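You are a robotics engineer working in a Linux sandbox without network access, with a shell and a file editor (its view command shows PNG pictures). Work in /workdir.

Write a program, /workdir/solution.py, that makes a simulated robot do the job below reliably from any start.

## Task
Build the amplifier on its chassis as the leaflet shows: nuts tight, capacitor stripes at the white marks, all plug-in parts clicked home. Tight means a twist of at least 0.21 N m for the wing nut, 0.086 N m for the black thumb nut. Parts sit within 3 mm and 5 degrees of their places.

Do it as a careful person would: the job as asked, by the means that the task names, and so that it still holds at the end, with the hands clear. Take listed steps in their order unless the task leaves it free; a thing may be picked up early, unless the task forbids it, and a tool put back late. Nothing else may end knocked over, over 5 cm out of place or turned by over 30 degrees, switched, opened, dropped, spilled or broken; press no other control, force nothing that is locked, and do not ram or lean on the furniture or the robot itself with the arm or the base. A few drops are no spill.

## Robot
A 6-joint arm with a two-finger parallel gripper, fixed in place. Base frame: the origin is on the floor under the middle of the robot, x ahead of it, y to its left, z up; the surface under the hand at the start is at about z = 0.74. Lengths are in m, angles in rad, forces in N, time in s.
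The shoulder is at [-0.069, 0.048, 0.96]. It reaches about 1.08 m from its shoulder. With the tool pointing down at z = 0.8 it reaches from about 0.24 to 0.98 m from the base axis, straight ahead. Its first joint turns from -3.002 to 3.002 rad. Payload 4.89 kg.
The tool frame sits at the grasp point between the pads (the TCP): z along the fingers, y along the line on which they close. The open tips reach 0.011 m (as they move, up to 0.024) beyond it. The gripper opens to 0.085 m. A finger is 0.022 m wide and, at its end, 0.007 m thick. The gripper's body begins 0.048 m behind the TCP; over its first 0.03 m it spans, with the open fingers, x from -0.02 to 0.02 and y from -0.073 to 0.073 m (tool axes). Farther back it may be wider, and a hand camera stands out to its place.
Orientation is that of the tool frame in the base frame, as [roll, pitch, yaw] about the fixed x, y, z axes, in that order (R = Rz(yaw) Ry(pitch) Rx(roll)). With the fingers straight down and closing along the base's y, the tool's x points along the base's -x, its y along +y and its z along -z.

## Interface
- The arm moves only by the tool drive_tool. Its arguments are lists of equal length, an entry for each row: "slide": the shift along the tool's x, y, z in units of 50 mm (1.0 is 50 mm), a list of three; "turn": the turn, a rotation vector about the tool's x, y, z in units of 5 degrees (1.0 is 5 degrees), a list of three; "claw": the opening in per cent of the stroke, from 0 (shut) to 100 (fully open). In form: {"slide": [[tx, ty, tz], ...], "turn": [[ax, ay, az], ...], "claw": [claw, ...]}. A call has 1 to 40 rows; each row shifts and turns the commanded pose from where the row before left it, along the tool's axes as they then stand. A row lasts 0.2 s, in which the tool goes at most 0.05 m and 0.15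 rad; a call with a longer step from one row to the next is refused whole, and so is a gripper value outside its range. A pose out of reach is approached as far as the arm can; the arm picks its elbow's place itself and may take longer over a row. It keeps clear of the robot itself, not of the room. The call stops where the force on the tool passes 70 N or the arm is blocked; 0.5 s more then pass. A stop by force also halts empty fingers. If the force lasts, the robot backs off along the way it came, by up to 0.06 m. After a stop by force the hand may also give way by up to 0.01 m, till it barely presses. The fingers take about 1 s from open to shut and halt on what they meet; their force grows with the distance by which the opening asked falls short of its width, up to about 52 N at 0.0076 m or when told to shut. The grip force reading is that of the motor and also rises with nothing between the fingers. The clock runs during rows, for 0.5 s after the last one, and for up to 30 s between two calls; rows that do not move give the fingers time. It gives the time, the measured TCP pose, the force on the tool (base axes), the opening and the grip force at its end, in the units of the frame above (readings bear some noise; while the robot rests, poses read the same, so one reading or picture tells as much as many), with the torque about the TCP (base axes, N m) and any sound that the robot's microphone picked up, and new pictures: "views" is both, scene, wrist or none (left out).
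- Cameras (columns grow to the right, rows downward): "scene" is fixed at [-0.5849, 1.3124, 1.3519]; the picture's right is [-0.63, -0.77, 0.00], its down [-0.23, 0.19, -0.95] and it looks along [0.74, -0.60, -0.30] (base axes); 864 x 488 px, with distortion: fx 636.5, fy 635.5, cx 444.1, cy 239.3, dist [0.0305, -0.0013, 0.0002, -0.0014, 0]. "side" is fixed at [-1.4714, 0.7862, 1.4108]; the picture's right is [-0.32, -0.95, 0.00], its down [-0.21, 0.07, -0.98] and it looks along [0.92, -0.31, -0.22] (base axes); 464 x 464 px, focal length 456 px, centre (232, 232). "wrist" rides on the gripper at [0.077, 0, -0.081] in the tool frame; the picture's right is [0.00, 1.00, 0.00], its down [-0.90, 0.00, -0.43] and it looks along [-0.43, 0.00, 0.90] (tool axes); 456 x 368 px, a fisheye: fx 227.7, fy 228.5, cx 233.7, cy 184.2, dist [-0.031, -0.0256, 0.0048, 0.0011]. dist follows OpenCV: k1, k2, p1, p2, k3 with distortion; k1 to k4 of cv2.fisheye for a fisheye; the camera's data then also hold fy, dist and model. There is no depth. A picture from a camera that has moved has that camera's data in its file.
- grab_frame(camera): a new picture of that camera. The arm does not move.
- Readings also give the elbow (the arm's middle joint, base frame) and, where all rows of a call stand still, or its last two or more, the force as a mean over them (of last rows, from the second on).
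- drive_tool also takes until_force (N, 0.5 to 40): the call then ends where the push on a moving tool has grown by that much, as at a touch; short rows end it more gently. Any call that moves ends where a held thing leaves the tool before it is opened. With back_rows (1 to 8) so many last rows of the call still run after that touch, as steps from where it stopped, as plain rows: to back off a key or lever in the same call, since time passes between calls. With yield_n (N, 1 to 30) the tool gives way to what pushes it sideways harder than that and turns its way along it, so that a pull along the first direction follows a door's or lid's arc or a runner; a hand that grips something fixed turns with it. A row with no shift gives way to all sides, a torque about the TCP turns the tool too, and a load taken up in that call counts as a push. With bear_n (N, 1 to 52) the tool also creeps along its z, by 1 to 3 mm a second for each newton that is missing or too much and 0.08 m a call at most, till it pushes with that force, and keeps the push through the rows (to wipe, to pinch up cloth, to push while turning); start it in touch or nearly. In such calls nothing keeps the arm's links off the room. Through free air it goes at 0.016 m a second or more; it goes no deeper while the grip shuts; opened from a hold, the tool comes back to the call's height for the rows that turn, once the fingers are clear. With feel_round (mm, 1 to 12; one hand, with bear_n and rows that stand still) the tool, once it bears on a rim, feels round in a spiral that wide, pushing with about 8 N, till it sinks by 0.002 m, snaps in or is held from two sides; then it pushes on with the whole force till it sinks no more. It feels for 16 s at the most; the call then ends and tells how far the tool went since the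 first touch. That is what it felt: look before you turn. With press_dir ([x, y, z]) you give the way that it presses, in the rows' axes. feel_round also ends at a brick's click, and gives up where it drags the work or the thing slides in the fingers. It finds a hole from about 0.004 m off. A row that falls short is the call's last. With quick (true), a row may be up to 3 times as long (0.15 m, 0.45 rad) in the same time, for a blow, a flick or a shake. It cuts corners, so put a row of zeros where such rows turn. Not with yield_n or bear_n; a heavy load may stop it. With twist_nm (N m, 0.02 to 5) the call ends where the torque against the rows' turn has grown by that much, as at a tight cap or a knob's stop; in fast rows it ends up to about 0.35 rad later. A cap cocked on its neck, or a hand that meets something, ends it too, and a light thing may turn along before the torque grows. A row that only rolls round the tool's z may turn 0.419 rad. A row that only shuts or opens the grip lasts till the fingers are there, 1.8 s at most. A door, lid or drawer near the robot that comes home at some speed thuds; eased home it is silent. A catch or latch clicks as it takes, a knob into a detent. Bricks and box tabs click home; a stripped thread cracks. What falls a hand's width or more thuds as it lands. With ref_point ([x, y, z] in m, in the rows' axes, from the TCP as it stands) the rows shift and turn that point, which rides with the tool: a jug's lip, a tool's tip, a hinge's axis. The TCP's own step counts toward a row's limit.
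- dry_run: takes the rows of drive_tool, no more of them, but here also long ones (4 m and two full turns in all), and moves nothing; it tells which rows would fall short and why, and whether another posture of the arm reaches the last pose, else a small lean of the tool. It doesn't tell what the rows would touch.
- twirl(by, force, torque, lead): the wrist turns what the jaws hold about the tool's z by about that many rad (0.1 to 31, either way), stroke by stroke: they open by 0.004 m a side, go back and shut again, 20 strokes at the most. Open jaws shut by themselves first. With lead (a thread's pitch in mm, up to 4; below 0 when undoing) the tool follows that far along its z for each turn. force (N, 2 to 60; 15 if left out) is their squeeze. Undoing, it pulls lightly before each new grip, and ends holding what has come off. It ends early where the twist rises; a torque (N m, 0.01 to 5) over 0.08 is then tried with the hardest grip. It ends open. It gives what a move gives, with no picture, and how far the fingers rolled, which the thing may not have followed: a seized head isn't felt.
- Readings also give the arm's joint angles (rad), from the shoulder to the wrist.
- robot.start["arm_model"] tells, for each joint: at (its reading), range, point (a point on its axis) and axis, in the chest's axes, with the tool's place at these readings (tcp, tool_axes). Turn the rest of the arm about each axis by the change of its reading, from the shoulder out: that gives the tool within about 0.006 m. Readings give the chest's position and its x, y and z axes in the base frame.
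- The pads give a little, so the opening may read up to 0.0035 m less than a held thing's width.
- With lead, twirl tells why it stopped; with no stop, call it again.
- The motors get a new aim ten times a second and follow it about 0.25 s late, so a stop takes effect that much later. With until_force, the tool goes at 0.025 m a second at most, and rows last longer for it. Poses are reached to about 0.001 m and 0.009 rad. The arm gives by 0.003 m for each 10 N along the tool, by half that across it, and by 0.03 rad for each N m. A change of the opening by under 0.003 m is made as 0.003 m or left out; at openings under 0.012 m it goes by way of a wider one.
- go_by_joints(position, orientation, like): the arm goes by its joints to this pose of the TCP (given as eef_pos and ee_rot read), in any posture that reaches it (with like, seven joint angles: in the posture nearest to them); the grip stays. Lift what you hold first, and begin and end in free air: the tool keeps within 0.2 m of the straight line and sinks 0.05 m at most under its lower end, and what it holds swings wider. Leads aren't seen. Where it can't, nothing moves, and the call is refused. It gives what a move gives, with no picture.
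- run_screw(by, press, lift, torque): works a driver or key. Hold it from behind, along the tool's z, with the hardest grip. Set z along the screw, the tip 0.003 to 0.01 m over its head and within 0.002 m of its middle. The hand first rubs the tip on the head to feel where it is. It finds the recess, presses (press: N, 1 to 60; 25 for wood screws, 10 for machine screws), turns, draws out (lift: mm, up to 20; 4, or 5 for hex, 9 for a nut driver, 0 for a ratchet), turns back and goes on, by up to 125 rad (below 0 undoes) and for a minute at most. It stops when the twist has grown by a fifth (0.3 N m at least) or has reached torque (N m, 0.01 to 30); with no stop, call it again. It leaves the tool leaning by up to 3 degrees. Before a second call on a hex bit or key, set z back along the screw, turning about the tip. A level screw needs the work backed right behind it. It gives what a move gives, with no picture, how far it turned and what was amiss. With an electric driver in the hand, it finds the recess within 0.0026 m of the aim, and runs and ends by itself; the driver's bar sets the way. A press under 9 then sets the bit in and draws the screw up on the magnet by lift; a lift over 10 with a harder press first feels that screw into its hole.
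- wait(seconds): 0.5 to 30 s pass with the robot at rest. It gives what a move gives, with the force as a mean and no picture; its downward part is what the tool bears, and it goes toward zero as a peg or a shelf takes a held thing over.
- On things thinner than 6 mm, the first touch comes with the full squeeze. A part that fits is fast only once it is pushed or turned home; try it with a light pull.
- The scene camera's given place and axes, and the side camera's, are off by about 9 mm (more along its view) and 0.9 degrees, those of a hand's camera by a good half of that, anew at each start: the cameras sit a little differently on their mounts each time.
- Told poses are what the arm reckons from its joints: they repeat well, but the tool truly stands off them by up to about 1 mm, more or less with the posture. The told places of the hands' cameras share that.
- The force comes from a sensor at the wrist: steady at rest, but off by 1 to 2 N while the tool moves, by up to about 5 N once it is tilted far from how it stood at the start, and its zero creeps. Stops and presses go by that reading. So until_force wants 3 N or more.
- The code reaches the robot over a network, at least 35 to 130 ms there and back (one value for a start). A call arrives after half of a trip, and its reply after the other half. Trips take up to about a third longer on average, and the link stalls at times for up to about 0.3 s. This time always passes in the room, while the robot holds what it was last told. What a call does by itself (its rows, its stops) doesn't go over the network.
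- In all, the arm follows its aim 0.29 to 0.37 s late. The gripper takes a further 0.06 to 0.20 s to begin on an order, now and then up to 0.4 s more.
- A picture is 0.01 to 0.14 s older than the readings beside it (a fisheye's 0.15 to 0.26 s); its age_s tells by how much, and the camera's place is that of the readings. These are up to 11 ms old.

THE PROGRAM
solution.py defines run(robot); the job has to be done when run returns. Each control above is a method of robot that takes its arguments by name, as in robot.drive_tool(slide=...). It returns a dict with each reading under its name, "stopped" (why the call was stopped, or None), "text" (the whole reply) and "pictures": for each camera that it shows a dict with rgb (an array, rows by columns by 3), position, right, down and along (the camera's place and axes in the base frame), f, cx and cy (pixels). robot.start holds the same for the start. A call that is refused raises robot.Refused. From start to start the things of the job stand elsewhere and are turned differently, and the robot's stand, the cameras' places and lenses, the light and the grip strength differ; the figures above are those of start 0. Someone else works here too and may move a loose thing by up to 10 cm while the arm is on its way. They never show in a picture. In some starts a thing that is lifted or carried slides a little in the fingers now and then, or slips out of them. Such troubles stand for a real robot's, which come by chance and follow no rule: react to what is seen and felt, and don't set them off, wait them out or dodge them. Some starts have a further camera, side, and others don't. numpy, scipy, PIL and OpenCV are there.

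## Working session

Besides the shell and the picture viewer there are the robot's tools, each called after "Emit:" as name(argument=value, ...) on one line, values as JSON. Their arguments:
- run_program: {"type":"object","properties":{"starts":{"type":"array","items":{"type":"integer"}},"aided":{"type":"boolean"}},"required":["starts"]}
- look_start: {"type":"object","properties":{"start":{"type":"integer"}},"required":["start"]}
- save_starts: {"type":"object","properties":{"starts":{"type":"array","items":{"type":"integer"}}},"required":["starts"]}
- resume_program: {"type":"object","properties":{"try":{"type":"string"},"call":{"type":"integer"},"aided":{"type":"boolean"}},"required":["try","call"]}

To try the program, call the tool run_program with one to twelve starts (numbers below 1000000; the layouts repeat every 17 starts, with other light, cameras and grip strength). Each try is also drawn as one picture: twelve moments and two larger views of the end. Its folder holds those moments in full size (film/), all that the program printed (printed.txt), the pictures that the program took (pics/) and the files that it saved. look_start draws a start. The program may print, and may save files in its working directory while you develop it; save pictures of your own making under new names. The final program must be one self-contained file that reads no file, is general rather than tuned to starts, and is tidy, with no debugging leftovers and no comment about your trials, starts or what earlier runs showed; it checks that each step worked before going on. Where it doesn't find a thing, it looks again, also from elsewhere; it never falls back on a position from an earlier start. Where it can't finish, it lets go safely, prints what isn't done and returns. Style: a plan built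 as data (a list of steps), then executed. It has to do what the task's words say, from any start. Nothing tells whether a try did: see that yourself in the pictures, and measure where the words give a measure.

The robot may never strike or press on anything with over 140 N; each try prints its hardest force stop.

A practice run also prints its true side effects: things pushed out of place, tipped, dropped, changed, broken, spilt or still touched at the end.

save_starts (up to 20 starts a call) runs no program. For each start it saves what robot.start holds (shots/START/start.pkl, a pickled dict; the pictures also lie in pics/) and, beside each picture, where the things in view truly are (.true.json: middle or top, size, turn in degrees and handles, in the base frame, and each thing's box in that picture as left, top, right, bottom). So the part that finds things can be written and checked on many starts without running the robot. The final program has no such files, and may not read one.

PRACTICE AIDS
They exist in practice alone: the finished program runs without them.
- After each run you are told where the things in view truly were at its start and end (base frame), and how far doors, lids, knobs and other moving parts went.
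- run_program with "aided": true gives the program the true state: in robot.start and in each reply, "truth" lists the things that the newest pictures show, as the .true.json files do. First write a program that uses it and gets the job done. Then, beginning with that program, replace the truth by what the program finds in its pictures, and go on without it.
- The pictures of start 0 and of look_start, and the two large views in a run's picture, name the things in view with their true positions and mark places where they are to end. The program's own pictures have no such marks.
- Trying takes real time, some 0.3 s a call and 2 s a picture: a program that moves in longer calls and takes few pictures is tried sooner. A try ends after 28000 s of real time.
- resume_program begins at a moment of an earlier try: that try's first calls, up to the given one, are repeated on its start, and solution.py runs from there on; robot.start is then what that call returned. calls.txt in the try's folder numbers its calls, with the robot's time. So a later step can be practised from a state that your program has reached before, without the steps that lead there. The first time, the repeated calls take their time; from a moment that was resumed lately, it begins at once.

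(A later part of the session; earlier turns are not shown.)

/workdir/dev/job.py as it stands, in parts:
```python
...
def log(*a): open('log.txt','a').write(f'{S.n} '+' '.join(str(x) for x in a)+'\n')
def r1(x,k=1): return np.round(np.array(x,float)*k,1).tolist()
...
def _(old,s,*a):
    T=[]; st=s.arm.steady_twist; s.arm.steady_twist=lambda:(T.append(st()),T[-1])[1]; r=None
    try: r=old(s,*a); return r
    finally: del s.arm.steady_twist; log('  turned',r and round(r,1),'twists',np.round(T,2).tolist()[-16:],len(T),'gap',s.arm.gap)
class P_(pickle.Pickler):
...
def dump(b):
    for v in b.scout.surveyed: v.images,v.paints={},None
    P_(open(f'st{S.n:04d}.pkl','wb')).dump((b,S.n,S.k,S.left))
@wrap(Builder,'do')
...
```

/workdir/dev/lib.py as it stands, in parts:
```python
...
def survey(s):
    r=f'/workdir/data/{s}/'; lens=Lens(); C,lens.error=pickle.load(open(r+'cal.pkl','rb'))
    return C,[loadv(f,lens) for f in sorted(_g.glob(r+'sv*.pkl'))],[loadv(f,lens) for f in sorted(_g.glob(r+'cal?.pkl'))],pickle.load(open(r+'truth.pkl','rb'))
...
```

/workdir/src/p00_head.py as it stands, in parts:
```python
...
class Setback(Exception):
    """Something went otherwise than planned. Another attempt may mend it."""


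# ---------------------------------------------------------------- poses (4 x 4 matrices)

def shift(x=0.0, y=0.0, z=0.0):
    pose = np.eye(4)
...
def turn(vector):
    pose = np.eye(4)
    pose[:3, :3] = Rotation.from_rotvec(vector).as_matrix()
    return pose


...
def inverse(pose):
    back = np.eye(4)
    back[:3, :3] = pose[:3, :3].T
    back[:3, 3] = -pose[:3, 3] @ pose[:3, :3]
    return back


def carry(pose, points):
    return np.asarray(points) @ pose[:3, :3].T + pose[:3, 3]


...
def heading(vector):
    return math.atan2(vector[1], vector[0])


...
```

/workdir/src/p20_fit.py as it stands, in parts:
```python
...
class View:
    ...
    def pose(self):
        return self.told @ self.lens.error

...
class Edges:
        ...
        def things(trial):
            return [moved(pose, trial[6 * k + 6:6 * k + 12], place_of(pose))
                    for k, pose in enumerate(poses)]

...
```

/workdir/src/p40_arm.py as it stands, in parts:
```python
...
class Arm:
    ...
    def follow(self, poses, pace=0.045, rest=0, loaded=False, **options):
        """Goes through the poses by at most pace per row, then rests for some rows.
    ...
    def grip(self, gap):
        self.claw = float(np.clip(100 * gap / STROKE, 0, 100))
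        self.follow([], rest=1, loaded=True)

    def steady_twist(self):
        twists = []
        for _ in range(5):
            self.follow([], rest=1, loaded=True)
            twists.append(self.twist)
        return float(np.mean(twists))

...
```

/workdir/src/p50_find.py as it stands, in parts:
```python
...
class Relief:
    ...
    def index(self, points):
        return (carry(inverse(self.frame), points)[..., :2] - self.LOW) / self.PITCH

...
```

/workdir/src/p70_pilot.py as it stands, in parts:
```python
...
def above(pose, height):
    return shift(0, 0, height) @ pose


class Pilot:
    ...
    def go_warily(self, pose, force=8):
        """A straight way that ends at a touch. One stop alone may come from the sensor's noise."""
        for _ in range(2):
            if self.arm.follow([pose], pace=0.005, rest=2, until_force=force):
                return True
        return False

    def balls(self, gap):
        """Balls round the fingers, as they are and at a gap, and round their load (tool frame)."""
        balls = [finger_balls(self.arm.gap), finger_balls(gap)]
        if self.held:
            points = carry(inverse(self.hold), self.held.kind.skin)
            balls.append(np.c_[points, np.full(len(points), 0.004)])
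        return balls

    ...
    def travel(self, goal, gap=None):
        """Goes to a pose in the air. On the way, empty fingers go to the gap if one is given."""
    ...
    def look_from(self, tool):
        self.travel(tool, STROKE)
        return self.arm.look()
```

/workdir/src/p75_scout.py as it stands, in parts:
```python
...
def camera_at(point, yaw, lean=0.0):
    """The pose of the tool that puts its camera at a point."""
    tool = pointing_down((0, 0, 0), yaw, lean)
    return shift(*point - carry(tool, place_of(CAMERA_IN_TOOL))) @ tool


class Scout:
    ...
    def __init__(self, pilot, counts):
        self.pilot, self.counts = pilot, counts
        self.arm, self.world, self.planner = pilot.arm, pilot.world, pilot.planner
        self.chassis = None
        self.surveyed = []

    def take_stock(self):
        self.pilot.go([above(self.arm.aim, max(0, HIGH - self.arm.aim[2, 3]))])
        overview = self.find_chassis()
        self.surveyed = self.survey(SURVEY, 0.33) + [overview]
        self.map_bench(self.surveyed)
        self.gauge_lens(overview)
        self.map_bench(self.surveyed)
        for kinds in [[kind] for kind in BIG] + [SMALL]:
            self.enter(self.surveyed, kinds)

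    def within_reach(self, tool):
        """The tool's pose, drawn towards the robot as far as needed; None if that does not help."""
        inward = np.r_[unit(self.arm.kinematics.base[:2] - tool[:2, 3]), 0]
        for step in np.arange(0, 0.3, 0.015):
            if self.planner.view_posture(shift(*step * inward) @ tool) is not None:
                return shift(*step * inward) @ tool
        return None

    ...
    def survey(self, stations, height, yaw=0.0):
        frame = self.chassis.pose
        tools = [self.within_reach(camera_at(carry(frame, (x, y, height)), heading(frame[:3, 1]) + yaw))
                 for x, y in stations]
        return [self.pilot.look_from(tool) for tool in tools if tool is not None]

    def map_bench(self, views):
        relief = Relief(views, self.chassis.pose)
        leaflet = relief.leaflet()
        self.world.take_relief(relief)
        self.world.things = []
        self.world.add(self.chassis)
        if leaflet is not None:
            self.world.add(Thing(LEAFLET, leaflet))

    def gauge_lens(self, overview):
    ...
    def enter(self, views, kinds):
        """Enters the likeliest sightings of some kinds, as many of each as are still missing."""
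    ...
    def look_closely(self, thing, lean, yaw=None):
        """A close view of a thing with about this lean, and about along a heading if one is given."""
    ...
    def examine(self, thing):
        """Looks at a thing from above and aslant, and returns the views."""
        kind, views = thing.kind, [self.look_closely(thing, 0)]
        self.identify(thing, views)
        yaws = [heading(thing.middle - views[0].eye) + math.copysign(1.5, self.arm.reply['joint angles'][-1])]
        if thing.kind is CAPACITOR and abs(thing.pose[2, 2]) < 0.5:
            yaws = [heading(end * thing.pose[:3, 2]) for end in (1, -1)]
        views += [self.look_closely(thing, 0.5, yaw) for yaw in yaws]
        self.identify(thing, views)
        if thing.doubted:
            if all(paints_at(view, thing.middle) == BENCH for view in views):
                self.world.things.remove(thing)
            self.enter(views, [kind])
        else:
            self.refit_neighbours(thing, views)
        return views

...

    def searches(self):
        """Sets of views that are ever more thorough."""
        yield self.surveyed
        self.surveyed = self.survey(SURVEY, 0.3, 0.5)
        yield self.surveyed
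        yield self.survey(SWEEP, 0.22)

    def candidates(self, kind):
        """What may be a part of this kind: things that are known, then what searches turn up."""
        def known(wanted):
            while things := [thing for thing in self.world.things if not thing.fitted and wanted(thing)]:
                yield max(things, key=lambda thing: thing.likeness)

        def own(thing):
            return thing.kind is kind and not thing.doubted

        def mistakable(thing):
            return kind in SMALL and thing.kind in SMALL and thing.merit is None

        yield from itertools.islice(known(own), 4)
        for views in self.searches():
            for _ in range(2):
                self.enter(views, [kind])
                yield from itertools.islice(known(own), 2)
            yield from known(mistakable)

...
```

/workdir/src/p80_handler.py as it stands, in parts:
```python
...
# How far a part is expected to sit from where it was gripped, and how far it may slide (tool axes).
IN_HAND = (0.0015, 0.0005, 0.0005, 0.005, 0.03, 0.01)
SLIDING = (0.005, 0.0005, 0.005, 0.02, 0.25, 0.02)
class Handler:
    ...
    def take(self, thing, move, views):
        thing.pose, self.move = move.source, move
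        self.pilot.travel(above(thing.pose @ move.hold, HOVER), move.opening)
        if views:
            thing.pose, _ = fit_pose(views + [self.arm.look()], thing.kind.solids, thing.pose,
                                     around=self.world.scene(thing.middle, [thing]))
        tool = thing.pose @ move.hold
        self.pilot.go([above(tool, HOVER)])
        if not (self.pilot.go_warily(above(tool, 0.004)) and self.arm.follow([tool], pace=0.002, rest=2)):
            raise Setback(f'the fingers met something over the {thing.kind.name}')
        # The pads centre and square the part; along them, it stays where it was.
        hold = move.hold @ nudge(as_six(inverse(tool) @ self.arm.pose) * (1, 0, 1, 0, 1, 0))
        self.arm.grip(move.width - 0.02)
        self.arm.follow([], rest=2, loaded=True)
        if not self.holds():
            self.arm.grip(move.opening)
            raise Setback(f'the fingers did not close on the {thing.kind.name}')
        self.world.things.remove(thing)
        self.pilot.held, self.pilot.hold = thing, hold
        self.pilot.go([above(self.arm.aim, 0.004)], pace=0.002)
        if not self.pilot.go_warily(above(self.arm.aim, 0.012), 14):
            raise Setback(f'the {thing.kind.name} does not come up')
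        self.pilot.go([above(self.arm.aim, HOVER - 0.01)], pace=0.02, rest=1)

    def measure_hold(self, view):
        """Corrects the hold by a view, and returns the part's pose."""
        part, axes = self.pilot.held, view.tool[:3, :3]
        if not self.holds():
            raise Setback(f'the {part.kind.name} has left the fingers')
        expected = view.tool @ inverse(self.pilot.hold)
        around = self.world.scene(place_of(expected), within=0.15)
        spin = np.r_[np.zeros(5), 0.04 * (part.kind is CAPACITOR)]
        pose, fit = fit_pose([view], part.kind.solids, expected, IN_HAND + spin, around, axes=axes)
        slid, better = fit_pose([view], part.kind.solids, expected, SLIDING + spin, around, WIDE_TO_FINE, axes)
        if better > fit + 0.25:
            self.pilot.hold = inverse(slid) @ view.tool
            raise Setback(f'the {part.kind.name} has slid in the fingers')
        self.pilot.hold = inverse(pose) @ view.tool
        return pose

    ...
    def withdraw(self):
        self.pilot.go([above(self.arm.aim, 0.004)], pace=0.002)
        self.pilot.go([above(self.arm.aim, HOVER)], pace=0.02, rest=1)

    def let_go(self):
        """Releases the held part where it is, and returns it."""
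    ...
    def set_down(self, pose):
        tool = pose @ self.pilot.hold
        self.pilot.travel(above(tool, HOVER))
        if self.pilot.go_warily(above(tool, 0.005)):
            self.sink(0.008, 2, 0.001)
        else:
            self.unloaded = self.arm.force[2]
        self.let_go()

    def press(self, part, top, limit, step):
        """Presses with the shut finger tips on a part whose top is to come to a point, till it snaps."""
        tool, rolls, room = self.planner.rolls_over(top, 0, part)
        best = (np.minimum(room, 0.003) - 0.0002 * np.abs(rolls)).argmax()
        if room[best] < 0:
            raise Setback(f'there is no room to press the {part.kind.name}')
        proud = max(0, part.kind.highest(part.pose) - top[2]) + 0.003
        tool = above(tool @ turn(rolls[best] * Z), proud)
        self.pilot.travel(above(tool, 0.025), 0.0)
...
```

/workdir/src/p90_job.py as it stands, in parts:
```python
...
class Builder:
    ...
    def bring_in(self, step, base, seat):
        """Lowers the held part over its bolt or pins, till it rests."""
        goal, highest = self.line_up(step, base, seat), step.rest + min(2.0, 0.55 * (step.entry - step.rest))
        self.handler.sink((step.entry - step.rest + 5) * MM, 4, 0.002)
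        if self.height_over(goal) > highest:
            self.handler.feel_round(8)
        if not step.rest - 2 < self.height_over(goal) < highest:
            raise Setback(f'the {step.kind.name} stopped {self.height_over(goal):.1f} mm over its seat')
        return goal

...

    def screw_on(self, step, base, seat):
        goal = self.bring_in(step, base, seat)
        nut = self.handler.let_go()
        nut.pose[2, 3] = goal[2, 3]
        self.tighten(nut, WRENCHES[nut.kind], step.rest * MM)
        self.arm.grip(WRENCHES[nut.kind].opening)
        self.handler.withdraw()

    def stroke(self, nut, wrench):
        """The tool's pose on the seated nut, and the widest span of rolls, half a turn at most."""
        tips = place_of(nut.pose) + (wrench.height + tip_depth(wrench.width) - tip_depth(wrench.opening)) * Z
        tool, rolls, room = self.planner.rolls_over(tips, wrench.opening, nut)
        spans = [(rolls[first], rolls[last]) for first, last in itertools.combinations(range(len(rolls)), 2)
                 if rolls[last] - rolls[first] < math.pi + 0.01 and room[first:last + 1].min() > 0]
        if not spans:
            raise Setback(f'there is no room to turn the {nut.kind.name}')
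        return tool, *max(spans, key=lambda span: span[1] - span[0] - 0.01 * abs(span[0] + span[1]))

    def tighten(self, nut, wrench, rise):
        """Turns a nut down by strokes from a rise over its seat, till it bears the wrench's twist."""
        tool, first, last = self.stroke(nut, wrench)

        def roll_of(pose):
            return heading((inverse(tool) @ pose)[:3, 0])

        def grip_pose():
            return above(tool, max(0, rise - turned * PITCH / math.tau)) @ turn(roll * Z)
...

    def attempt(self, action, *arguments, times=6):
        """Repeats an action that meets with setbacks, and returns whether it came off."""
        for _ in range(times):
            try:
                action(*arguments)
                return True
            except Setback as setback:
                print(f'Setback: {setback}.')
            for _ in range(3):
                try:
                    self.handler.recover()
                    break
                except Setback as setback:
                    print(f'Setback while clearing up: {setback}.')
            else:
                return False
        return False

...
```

View /workdir/pics/a.png

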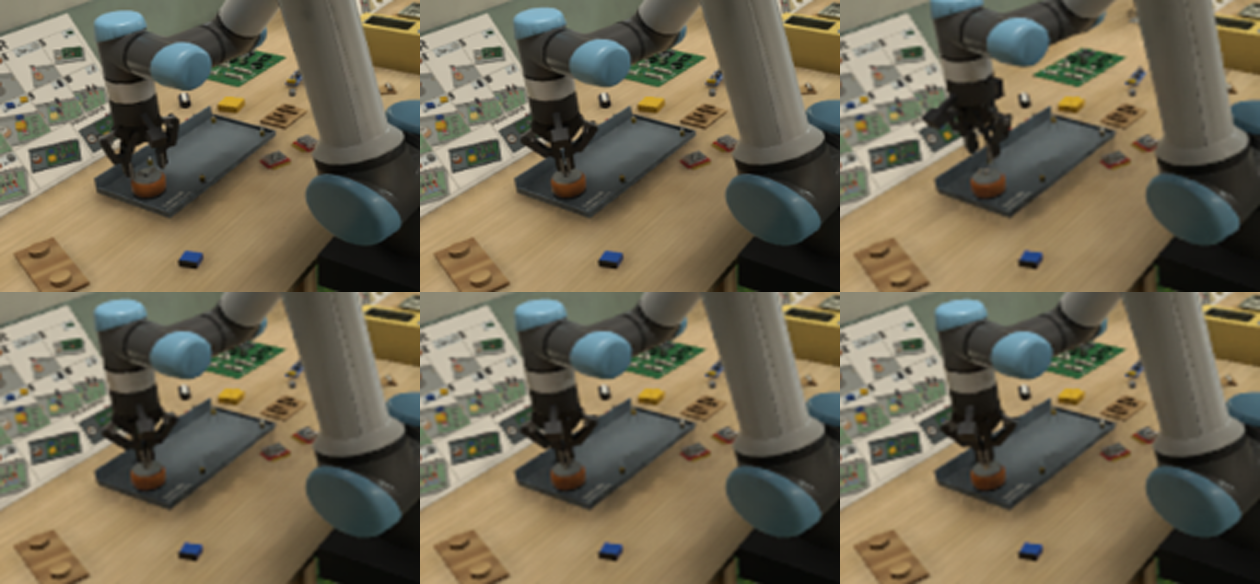

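```bash
cd /workdir && cat > dev/ed.py <<'E'
def sub(f,a,b):
    f='/workdir/src/'+[n for n in __import__('os').listdir('/workdir/src') if n.startswith(f)][0] if f[0]=='p' else f
    s=open(f).read(); assert s.count(a)==1,(f,a,s.count(a)); open(f,'w').write(s.replace(a,b))
def between(f,a,z,b):
    f='/workdir/src/'+[n for n in __import__('os').listdir('/workdir/src') if n.startswith(f)][0] if f[0]=='p' else f
    s=open(f).read(); assert s.count(a)==1,(f,a,s.count(a)); i=s.index(a); j=s.index(z,i) if z else len(s); open(f,'w').write(s[:i]+b+s[j:])
E
cd dev && python - <<'E'
from ed import *
sub('p00','''may mend it."""
''','''may mend it."""


class Impasse(Exception):
    """Something went wrong that another attempt would only make worse."""
''')
between('p90','    def screw_on(','    def stroke(','''    def screw_on(self, step, base, seat):
        goal = self.bring_in(step, base, seat)
        nut = self.handler.let_go()
        nut.pose[2, 3] = goal[2, 3]
        wrench, thread = WRENCHES[nut.kind], step.rest * MM / PITCH * math.tau
        turned, tight = self.tighten(nut, wrench, thread)
        self.arm.grip(wrench.opening)
        self.handler.withdraw()
        if not tight or turned < 0.7 * thread:
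            trouble = Setback if turned < 1 else Impasse
            raise trouble(f'the {nut.kind.name} is not home and tight after {turned / math.tau:.1f} turns')

''')
between('p90','    def tighten(','    def attempt(','''    def tighten(self, nut, wrench, thread):
        """Turns a nut down a thread (rad) by strokes. Returns how far it went and whether it is tight.

        A quick stroke ends where the twist rises. That takes the load off, so the twist is then
        built up again in small steps.
        """
        arm, (tool, first, last) = self.arm, self.stroke(nut, wrench)

        def roll_of(pose):
            return heading((inverse(tool) @ pose)[:3, 0])

        def on_nut():
            return above(tool, max(0, thread - turned) * PITCH / math.tau) @ turn(roll * Z)

        def rolled(angle):
            return [arm.aim @ turn(angle * part * Z) for part in (0.5, 1)]

        roll = first + (roll_of(nut.pose) - first) % math.pi * (nut.kind is WING_NUT)
        turned, wary = 0.0, 0
        self.pilot.travel(above(on_nut(), 0.03), wrench.opening)
        if not self.pilot.go_warily(on_nut()):
            return turned, False
        slack = arm.steady_twist()
        arm.grip(wrench.squeeze)
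        for _ in range(250):
            if abs(arm.gap - wrench.width) > 0.003 or turned > 1.6 * thread:
                break
            if wary:
                arm.follow(rolled(min(last - roll, 0.08))[1:], rest=1, loaded=True)
            else:
                arm.follow(rolled(last - roll), pace=0.12, rest=1, loaded=True, twist_nm=0.8 * wrench.twist)
            turned, roll = turned + roll_of(arm.pose) - roll, roll_of(arm.pose)
            nut.pose = nut.pose @ turn((roll_of(nut.pose) - roll) * Z)
            snug = 'torque' in (arm.stopped or '') or arm.twist - slack > 0.45 * wrench.twist
            if wary and arm.twist - slack > 0.8 * wrench.twist and arm.steady_twist() - slack > wrench.twist:
                return turned, True
            wary = 4 if snug else max(0, wary - 1)
            if roll > last - 0.03:
                arm.grip(wrench.opening)
                back, roll = first - roll, first
                if not arm.follow([*rolled(back), on_nut()], pace=0.12):
                    break
                arm.grip(wrench.squeeze)
        return turned, False

''')
sub('p90','''                print(f'Setback: {setback}.')
''','''                print(f'Setback: {setback}.')
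            except Impasse as impasse:
                print(f'Giving up: {impasse}.')
                return False
''')
sub('p90','min(2.0, 0.55','min(3.0, 0.55')
sub('p80','0.005, 0.03, 0.01)','0.004, 0.005, 0.01)')
between('p80','        self.world.things.remove(thing)\n','    def measure_hold','''        unloaded = self.arm.force[2]
        self.pilot.go([above(self.arm.aim, 0.004)], pace=0.002, rest=3, loaded=True)
        if unloaded - self.arm.force[2] > 8:
            self.arm.follow([tool], pace=0.002, rest=1)
            self.arm.grip(move.opening)
            raise Setback(f'the {thing.kind.name} does not come up')
        self.world.things.remove(thing)
        self.pilot.held, self.pilot.hold = thing, hold
        self.pilot.go([above(self.arm.aim, HOVER)], pace=0.02, rest=1)

''')
sub('p80','''self.arm.grip(move.width - 0.02)
        self.arm.follow([], rest=2, loaded=True)''','''self.arm.grip(move.width - 0.02)
        self.arm.follow([], rest=3, loaded=True)''')
sub('p75','''        self.surveyed = []
''','')
sub('p75','''        self.surveyed = self.survey(SURVEY, 0.33) + [overview]
        self.map_bench(self.surveyed)
        self.gauge_lens(overview)
        self.map_bench(self.surveyed)''','''        views = self.survey(SURVEY, 0.33) + [overview]
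        self.map_bench(views)
        self.gauge_lens(overview)
        self.map_bench(views)''')
sub('p75','self.enter(self.surveyed, kinds)','self.enter(views, kinds)')
between('p75','    def searches(','    def candidates','')
sub('p75','''        for views in self.searches():
''','''        for stations, height, yaw in ((SURVEY, 0.3, 0.5), (SWEEP, 0.22, 0.0)):
            views = self.survey(stations, height, yaw)
''')
between('p75','        frame = self.chassis.pose\n        tools =','    def map_bench','''        """Views from those of some stations that the arm can get to."""
        frame, views = self.chassis.pose, []
        for x, y in stations:
            tool = self.within_reach(camera_at(carry(frame, (x, y, height)), heading(frame[:3, 1]) + yaw))
            if tool is not None and self.planner.way(self.arm.aim, tool, self.pilot.balls(STROKE)) is not None:
                views.append(self.pilot.look_from(tool))
        return views

''')
sub('p75','''        kind, views = thing.kind, [self.look_closely(thing, 0)]''','''        kind, pose, views = thing.kind, thing.pose, [self.look_closely(thing, 0)]''')
sub('p75','''        if thing.doubted:
            if all(''','''        if thing.doubted:
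            if thing.merit < 0.6 * thing.kind.sure:
                thing.kind, thing.pose = kind, pose
            if all(''')
f='/workdir/dev/job.py'
sub(f,'''    for v in b.scout.surveyed: v.images,v.paints={},None
''','')
sub(f,"r and round(r,1),","r and (round(r[0],1),r[1]),")
sub(f,"    try: r=old(s,*a); return r\n    finally: del s.arm.steady_twist;","""    L=[]; fo=s.arm.follow
    def fo_(p,**k):
        ok=fo(p,**k)
        if p and k.get('loaded'): L.append(f"{'Q' if 'twist_nm' in k else ''}{s.arm.twist:.2f}{'' if ok else '!' if 'torque' in s.arm.stopped else '?'}")
        return ok
    s.arm.follow=fo_
    try: r=old(s,*a); return r
    finally: del s.arm.steady_twist,s.arm.follow; log('  strokes',len(L),' '.join(L[-24:]),'F',r1(s.arm.force));""")
E
cat > /workdir/solution.py <<'E'
import sys; sys.path.insert(0,'/workdir/dev')
import job
def run(robot): job.run(robot,state='/workdir/runs/038_start3/st0165.pkl')
E
python -c "import job"
```

```text
(no output)
```

Emit:
resume_program(try="038_start3", call=165, aided=true)

```text
start 3: the program ran to its end; ended at 2843 s after 1382 calls; force stops 0; side effects: none; picture: runs/039_start3/film.png
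truly, at the start (base frame, m): rubber pad middle [0.489, 0.307, 0.762], turned -111.0 degrees; ring transformer middle [0.647, 0.182, 0.755], turned -93.0 degrees; clamp disc middle [0.57, 0.276, 0.762], turned -111.0 degrees; green main board middle [0.736, -0.478, 0.753], turned 89.0 degrees; wing nut middle [0.484, 0.179, 0.746], turned 107.0 degrees; black thumb nut middle [0.315, 0.367, 0.748], turned -108.0 degrees; black thumb nut middle [0.392, 0.389, 0.748], turned 93.0 degrees; white ceramic fuse middle [0.346, -0.523, 0.753], turned -51.0 degrees; white ceramic fuse middle [0.371, -0.503, 0.753], turned -51.0 degrees; yellow fuse cover middle [0.616, -0.277, 0.749], turned 13.0 degrees; blue relay middle [0.356, 0.182, 0.746], turned 15.0 degrees; striped capacitor middle [0.424, -0.391, 0.752], turned 122.0 degrees; striped capacitor middle [0.717, -0.24, 0.752], turned 43.0 degrees; red amplifier card middle [0.4, -0.124, 0.747], turned -25.0 degrees; red amplifier card middle [0.384, -0.205, 0.747], turned -110.0 degrees; blue control board middle [0.565, -0.468, 0.755], turned -77.0 degrees
truly, at the end (base frame, m): rubber pad middle [0.54, 0.068, 0.75], turned -156.0 degrees; ring transformer middle [0.54, 0.069, 0.767], turned -109.0 degrees; clamp disc middle [0.54, 0.069, 0.784], turned -125.0 degrees; green main board middle [0.539, -0.096, 0.773], turned -90.0 degrees; wing nut middle [0.539, 0.069, 0.794], turned 20.0 degrees; black thumb nut middle [0.6, 0.0, 0.772], turned 116.0 degrees; black thumb nut middle [0.478, -0.192, 0.772], turned -37.0 degrees; yellow fuse cover middle [0.509, -0.03, 0.772], turned 0.0 degrees; blue relay middle [0.567, -0.031, 0.776], turned 90.0 degrees; striped capacitor middle [0.579, -0.082, 0.782],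 turned -88.0 degrees; striped capacitor middle [0.499, -0.081, 0.782], turned -93.0 degrees; red amplifier card middle [0.569, -0.132, 0.784], turned -90.0 degrees; red amplifier card middle [0.569, -0.168, 0.784], turned -90.0 degrees; blue control board middle [0.505, -0.142, 0.778], turned -90.0 degrees; grey ribbed knob middle [0.505, -0.147, 0.792], turned 7.0 degrees; grey ribbed knob middle [0.505, -0.122, 0.792], turned 157.0 degrees
678 Setback: there is no free way.
1110 Setback: the relay does not click home.
1125 Setback: the relay does not come up.
1140 Setback: the relay does not come up.
1155 Setback: the relay does not come up.
1470 Setback: there is no free way.
1471 Setback: there is no free way.
1545 left: 0  real 2973
```

```bash
cd /workdir; ls runs | tail -5; wc src/*.py; cat dev/job.py; wc runs/039_start3/log.txt
```

```text
036_start31
037_start17
037_start3
038_start3
039_start3
    84    248   1954 src/p00_head.py
    49    372   2220 src/p05_hand.py
   173    972   8234 src/p10_solid.py
   283   1662  13981 src/p20_fit.py
   143   1101   7839 src/p30_models.py
   158    883   7626 src/p40_arm.py
   233   1465  12631 src/p50_find.py
   264   1564  13314 src/p60_world.py
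    62    293   2614 src/p70_pilot.py
   212   1267  11479 src/p75_scout.py
   171    790   7853 src/p80_handler.py
   242   1335  11738 src/p90_job.py
  2074  11952 101483 total
"""dev wrapper: logs, overlays, states for resuming"""
import lib, io, traceback, builtins
from lib import *
S=G(dict(n=0,clock=0,truth=[],fits=[],b=None,k=0,t0=time.time(),hook=None))
def log(*a): open('log.txt','a').write(f'{S.n} '+' '.join(str(x) for x in a)+'\n')
def r1(x,k=1): return np.round(np.array(x,float)*k,1).tolist()
class Proxy:
    def __init__(s,r): s.r=r; s.start=r.start; s.Refused=r.Refused
    def __getattr__(s,name):
        def call(**k):
            S.n+=1; o=getattr(s.r,name)(**k); S.clock=o.get('clock',S.clock)
            if name=='grab_frame': S.truth=o.get('truth',[]); S.pic=S.n
            if o.get('stopped') and 'twist_nm' not in k: log('  stop:',o['stopped'][:60],r1(o['ft_force']),o['finger_gap'])
            if o.get('heard'): log('  heard:',o['heard'])
            return o
        return call
_fit=lib.fit_pose
def fit_pose_(views,solids,pose,leeway=ON_LEVEL,around=(),*a,**k):
    P,f=_fit(views,solids,pose,leeway,around,*a,**k); S.fits.append((views,solids,pose,P,f,around)); del S.fits[:-5]; return P,f
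lib.fit_pose=fit_pose_
def draw(name,views,solids,P,around):
    try: cv2.imwrite(f'o{S.n:04d}_{name.replace(" ","")}.jpg',np.hstack([overlay(v,solids,P,around,size=300,label=f'{S.n} {name}') for v in views]))
    except Exception as e: log('draw',e)
def vs_truth(t):
    c=[u for u in S.truth if length(np.array(u['centre'])-t.middle)<.025]
    if not c: return ''
    u=min(c,key=lambda u:length(np.array(u['centre'])-t.middle)); return f"| true {u['name'][-9:]} d{r1(t.middle-u['centre'],1e3)} tilt {u['tilt']}"
def wrap(cls,name):
    def deco(f):
        old=getattr(cls,name); setattr(cls,name,lambda s,*a,**k:f(old,s,*a,**k))
    return deco
def inch(s,p): return r1(carry(inverse(S.b.scout.chassis.pose),p),1e3)
@wrap(Arm,'look')
def _(old,s):
    v=old(s); v.name=str(S.n); open('views.txt','a').write(f'{S.n} {v.gap}\n'); return v
@wrap(Scout,'take_stock')
def _(old,s):
    old(s); pickle.dump(s.arm.lens,open('lens.pkl','wb')); log('stock',round(time.time()-S.t0),'s level',r1(s.world.level-.74,1e3),'mount',r1(as_six(s.arm.lens.error),1e3),[(t.kind.name[:7],round(float(t.likeness),2)) for t in s.world.things])
@wrap(Scout,'examine')
def _(old,s,t):
    k,m=t.kind,t.middle; V=old(s,t); log(f' examine {k.name}->{t.kind.name} merit {t.merit:.2f} at',inch(s,t.middle),'moved',r1(t.middle-m,1e3),'z',r1(t.pose[2,:3]),'DOUBT'*bool(t.doubted),vs_truth(t))
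    draw('ex '+t.kind.name,V,t.kind.solids,t.pose,s.world.scene(t.middle,[t])); return V
@wrap(Scout,'enter')
def _(old,s,views,kinds):
    before=list(s.world.things); t0=time.time(); old(s,views,kinds)
    if S.k: log(' enter',len(views),'views',kinds[0].name,[(round(float(t.likeness),2),inch(s,t.middle)) for t in s.world.things if t not in before],f'{time.time()-t0:.0f}s')
@wrap(Handler,'take')
def _(old,s,t,m,views):
    log(f' take cost {m.cost:.2f} lean {lean_of(m.source@m.hold)/DEG:.0f}/{lean_of(m.goal@m.hold)/DEG:.0f} w{m.width*1e3:.0f} tip',r1(carry(m.hold,[0,0,tip_depth(m.width)]),1e3)); old(s,t,m,views)
    V,so,P0,P,f,ar=S.fits[-1]; log('   hover',r1(t.kind.middle_at(P)-t.kind.middle_at(P0),1e3),f'{f:.2f} gap',s.arm.gap,'F',r1(s.arm.force))
@wrap(Handler,'measure_hold')
def _(old,s,v):
    S.fits.clear()
    try: return old(s,v)
    finally:
        k=s.pilot.held.kind; txt=[]
        for V,so,P0,P,f,ar in S.fits:
            R=v.tool[:3,:3].T; txt+=[r1(R@(k.middle_at(P)-k.middle_at(P0)),1e3),r1(R@as_six(P@inverse(P0))[3:],1/DEG),f'{f:.2f}']
        if S.fits: draw('hold '+k.name,V,so,S.fits[0][3],ar); log('  hold',*txt,vs_truth(Thing(k,S.fits[0][3])))
@wrap(Builder,'line_up')
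def _(old,s,step,base,seat):
    try:
        S.goal=g=old(s,step,base,seat); e=inverse(g)@s.handler.held_pose; log('  lined up: off',r1((step.kind.middle_at(s.handler.held_pose)-step.kind.middle_at(g))@base.pose[:3,:3],1e3)[:2],r1(as_six(e)[3:],1e3)); return g
    finally:
        V,so,P0,P,f,ar=S.fits[-1]
        if so is base.kind.solids: log('  base',r1((place_of(P@seat)-place_of(P0@seat))@P[:3,:3],1e3),f'{f:.2f}'); draw('base',V,so,P,ar)
@wrap(Handler,'sink')
def _(old,s,depth,limit,step):
    L=[]; go=s.pilot.go; z0=s.arm.pose[2,3]
    def go_(*a,**k):
        go(*a,**k); h=(s.held_pose[2,3]-S.goal[2,3]) if s.pilot.held and limit!=2 else s.arm.pose[2,3]-z0
        L.append(f'{h*1e3:.1f}:{s.push:.0f}'+('*' if s.snapped else ''))
    s.pilot.go=go_
    try: old(s,depth,limit,step)
    finally: del s.pilot.go; log('  sink',' '.join(L[-14:]),'F',r1(s.arm.force))
@wrap(Handler,'feel_round')
def _(old,s,f):
    p=s.held_pose; old(s,f); log('  FEEL',r1((place_of(s.held_pose)-place_of(p))@S.b.scout.chassis.pose[:3,:3],1e3),f'h {(s.held_pose[2,3]-S.goal[2,3])*1e3:.1f} push {s.push:.0f}','snap'*s.snapped)
@wrap(Handler,'press')
def _(old,s,*a):
    log('  PRESS'); return old(s,*a)
@wrap(Builder,'stroke')
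def _(old,s,*a):
    r=old(s,*a); log('  span',r1(r[1:],1/DEG)); return r
@wrap(Builder,'tighten')
def _(old,s,*a):
    T=[]; st=s.arm.steady_twist; s.arm.steady_twist=lambda:(T.append(st()),T[-1])[1]; r=None
    L=[]; fo=s.arm.follow
    def fo_(p,**k):
        ok=fo(p,**k)
        if p and k.get('loaded'): L.append(f"{'Q' if 'twist_nm' in k else ''}{s.arm.twist:.2f}{'' if ok else '!' if 'torque' in s.arm.stopped else '?'}")
        return ok
    s.arm.follow=fo_
    try: r=old(s,*a); return r
    finally: del s.arm.steady_twist,s.arm.follow; log('  strokes',len(L),' '.join(L[-24:]),'F',r1(s.arm.force)); log('  turned',r and (round(r[0],1),r[1]),'twists',np.round(T,2).tolist()[-16:],len(T),'gap',s.arm.gap)
class P_(pickle.Pickler):
    def persistent_id(s,o):
        if isinstance(o,Kind): return o.name
        if isinstance(o,Proxy): return 'robot'
def dump(b):
    P_(open(f'st{S.n:04d}.pkl','wb')).dump((b,S.n,S.k,S.left))
@wrap(Builder,'do')
def _(old,s,step):
    S.k+=1; S.left=PLAN.index(step); dump(s); log(f'== {step.name} clock {S.clock:.0f} real {time.time()-S.t0:.0f}'); return old(s,step)
def print_(*a):
    t=' '.join(map(str,a))
    if not t.startswith('Done'): log('!!',t); builtins.print(S.n,t[:150])
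lib.print=print_
def run(robot,state=None,upto=None):
    proxy=Proxy(robot); left=list(PLAN)
    try:
        if state:
            class U(pickle.Unpickler):
                def persistent_load(s,i): return proxy if i=='robot' else KINDS[i]
            b,S.n,S.k,first=U(open(state,'rb')).load(); S.b=b; left=left[first:upto]; ok=True
        else: S.b=b=Builder(proxy,PLAN); ok=b.attempt(b.scout.take_stock,times=2); left=left[:upto]
        if S.hook: S.hook(b)
        while ok and left and b.attempt(b.do,left[0]): left.pop(0)
        if not left and upto: S.left=upto; dump(b); return
        b.leave(); print_('left:',len(left),left[0].name if left else '','real',round(time.time()-S.t0))
        if not left:
            v=b.pilot.look_from(b.scout.within_reach(camera_at(carry(b.scout.chassis.pose,(0,-.07,.25)),heading(b.scout.chassis.pose[:3,1])))); cv2.imwrite('final.png',v.raw[...,::-1])
    except Exception: print_('CRASH'); builtins.print(traceback.format_exc()[-700:]); log(traceback.format_exc())
  240  3307 18552 runs/039_start3/log.txt
```

```bash
cd /workdir; cat src/p80*.py
```

```text
# ---------------------------------------------------------------- handling parts

STIFFNESS = 3000
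# How far a part is expected to sit from where it was gripped, and how far it may slide (tool axes).
IN_HAND = (0.0015, 0.0005, 0.0005, 0.004, 0.005, 0.01)
SLIDING = (0.005, 0.0005, 0.005, 0.02, 0.25, 0.02)


class Handler:
    """Takes parts up, lowers them by feel and lets them go."""

    def __init__(self, pilot, scout):
        self.pilot, self.scout = pilot, scout
        self.arm, self.world, self.planner = pilot.arm, pilot.world, pilot.planner
        self.move = None
        self.unloaded = 0.0

    @property
    def held_pose(self):
        return self.arm.pose @ inverse(self.pilot.hold)

    @property
    def push(self):
        return self.arm.force[2] - self.unloaded

    @property
    def snapped(self):
        return 'snap' in self.arm.heard

    def holds(self):
        return abs(self.arm.gap - self.move.width + 0.001) < 0.003

    def fetch(self, kind, goal, leans):
        """Takes a part so that it can go to a goal, if need be after turning or moving it."""
        for _ in range(4):
            thing, views = self.scout.find(kind)
            moves = self.planner.moves(thing, [goal], leans)
            self.take(thing, moves[0] if moves else self.restaging(thing, goal), views)
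            if moves:
                return
            self.set_down(self.move.goal)
        raise Setback(f'the {kind.name} cannot be taken so that it fits')

    def restaging(self, thing, goal):
        """A move to a roomy spot, from which the part is easier to fit: upright, if that can be."""
        for stance in sorted(thing.kind.stances, key=lambda stance: stance is not UPRIGHT):
            for spot, free in self.planner.spots(thing, place_of(goal)):
                moves = self.planner.moves(thing, self.planner.resting_places(thing, stance, spot, free))
                if moves:
                    return moves[0]
        raise Setback(f'there is no room to grip the {thing.kind.name}')

    def take(self, thing, move, views):
        thing.pose, self.move = move.source, move
        self.pilot.travel(above(thing.pose @ move.hold, HOVER), move.opening)
        if views:
            thing.pose, _ = fit_pose(views + [self.arm.look()], thing.kind.solids, thing.pose,
                                     around=self.world.scene(thing.middle, [thing]))
        tool = thing.pose @ move.hold
        self.pilot.go([above(tool, HOVER)])
        if not (self.pilot.go_warily(above(tool, 0.004)) and self.arm.follow([tool], pace=0.002, rest=2)):
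            raise Setback(f'the fingers met something over the {thing.kind.name}')
        # The pads centre and square the part; along them, it stays where it was.
        hold = move.hold @ nudge(as_six(inverse(tool) @ self.arm.pose) * (1, 0, 1, 0, 1, 0))
        self.arm.grip(move.width - 0.02)
        self.arm.follow([], rest=3, loaded=True)
        if not self.holds():
            self.arm.grip(move.opening)
            raise Setback(f'the fingers did not close on the {thing.kind.name}')
        unloaded = self.arm.force[2]
        self.pilot.go([above(self.arm.aim, 0.004)], pace=0.002, rest=3, loaded=True)
        if unloaded - self.arm.force[2] > 8:
            self.arm.follow([tool], pace=0.002, rest=1)
            self.arm.grip(move.opening)
            raise Setback(f'the {thing.kind.name} does not come up')
        self.world.things.remove(thing)
        self.pilot.held, self.pilot.hold = thing, hold
        self.pilot.go([above(self.arm.aim, HOVER)], pace=0.02, rest=1)

    def measure_hold(self, view):
        """Corrects the hold by a view, and returns the part's pose."""
        part, axes = self.pilot.held, view.tool[:3, :3]
        if not self.holds():
            raise Setback(f'the {part.kind.name} has left the fingers')
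        expected = view.tool @ inverse(self.pilot.hold)
        around = self.world.scene(place_of(expected), within=0.15)
        spin = np.r_[np.zeros(5), 0.04 * (part.kind is CAPACITOR)]
        pose, fit = fit_pose([view], part.kind.solids, expected, IN_HAND + spin, around, axes=axes)
        slid, better = fit_pose([view], part.kind.solids, expected, SLIDING + spin, around, WIDE_TO_FINE, axes)
        if better > fit + 0.25:
            self.pilot.hold = inverse(slid) @ view.tool
            raise Setback(f'the {part.kind.name} has slid in the fingers')
        self.pilot.hold = inverse(pose) @ view.tool
        return pose

    def sink(self, depth, limit, step):
        """Goes down in steps till a snap or a push over the limit, or for a depth through free air."""
        self.arm.follow([], rest=3)
        self.unloaded, self.arm.heard = self.arm.force[2], ''
        floor = self.arm.pose[2, 3] - depth
        for _ in range(int((depth + 2 * limit / STIFFNESS) / step) + 3):
            self.pilot.go([above(self.arm.aim, -step)], rest=3, loaded=True)
            if self.snapped or self.push > limit or self.arm.pose[2, 3] < floor:
                break

    def ease(self):
        """Takes all but a light touch off what the hand presses on."""
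        for _ in range(3):
            if self.push > 5:
                self.arm.follow([above(self.arm.aim, (self.push - 3) / STIFFNESS)], pace=0.004, rest=3, loaded=True)

    def feel_round(self, force):
        """Rubs the held part on the rim that it rests on, till it drops in."""
        self.ease()
        self.arm.follow([], rest=1, bear_n=force, feel_round=3, press_dir=(-self.arm.aim[2, :3]).tolist())
        self.arm.follow([], rest=3, loaded=True)

    def withdraw(self):
        self.pilot.go([above(self.arm.aim, 0.004)], pace=0.002)
        self.pilot.go([above(self.arm.aim, HOVER)], pace=0.02, rest=1)

    def let_go(self):
        """Releases the held part where it is, and returns it."""
        self.ease()
        part = self.pilot.held
        part.pose, part.likeness, part.merit = self.held_pose, 2.0, None
        self.arm.grip(self.move.opening)
        self.pilot.held = None
        self.world.add(part)
        self.withdraw()
        return part

    def set_down(self, pose):
        tool = pose @ self.pilot.hold
        self.pilot.travel(above(tool, HOVER))
        if self.pilot.go_warily(above(tool, 0.005)):
            self.sink(0.008, 2, 0.001)
        else:
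            self.unloaded = self.arm.force[2]
        self.let_go()

    def press(self, part, top, limit, step):
        """Presses with the shut finger tips on a part whose top is to come to a point, till it snaps."""
        tool, rolls, room = self.planner.rolls_over(top, 0, part)
        best = (np.minimum(room, 0.003) - 0.0002 * np.abs(rolls)).argmax()
        if room[best] < 0:
            raise Setback(f'there is no room to press the {part.kind.name}')
        proud = max(0, part.kind.highest(part.pose) - top[2]) + 0.003
        tool = above(tool @ turn(rolls[best] * Z), proud)
        self.pilot.travel(above(tool, 0.025), 0.0)
        self.arm.grip(0)
        self.pilot.go_warily(tool)
        self.sink(proud + 0.002, limit, step)
        self.ease()
        self.withdraw()
        return self.snapped

    def recover(self):
        """Gets the hand clear after a setback, and puts back what it still holds."""
        part = self.pilot.held
        if part and not self.holds():
            part.pose = part.kind.resting(self.move.source, place_of(self.arm.pose), self.world.level)
            part.likeness, part.merit, self.pilot.held = 2.0, None, None
            self.world.things.append(part)
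        lifted = above(self.arm.aim, 0.06)
        free = self.arm.kinematics.joints(lifted) is None or self.pilot.go_warily(lifted, 14)
        if self.pilot.held and free:
            self.set_down(self.move.source)
        elif self.pilot.held:
            self.unloaded = self.arm.force[2]
            self.let_go()
```

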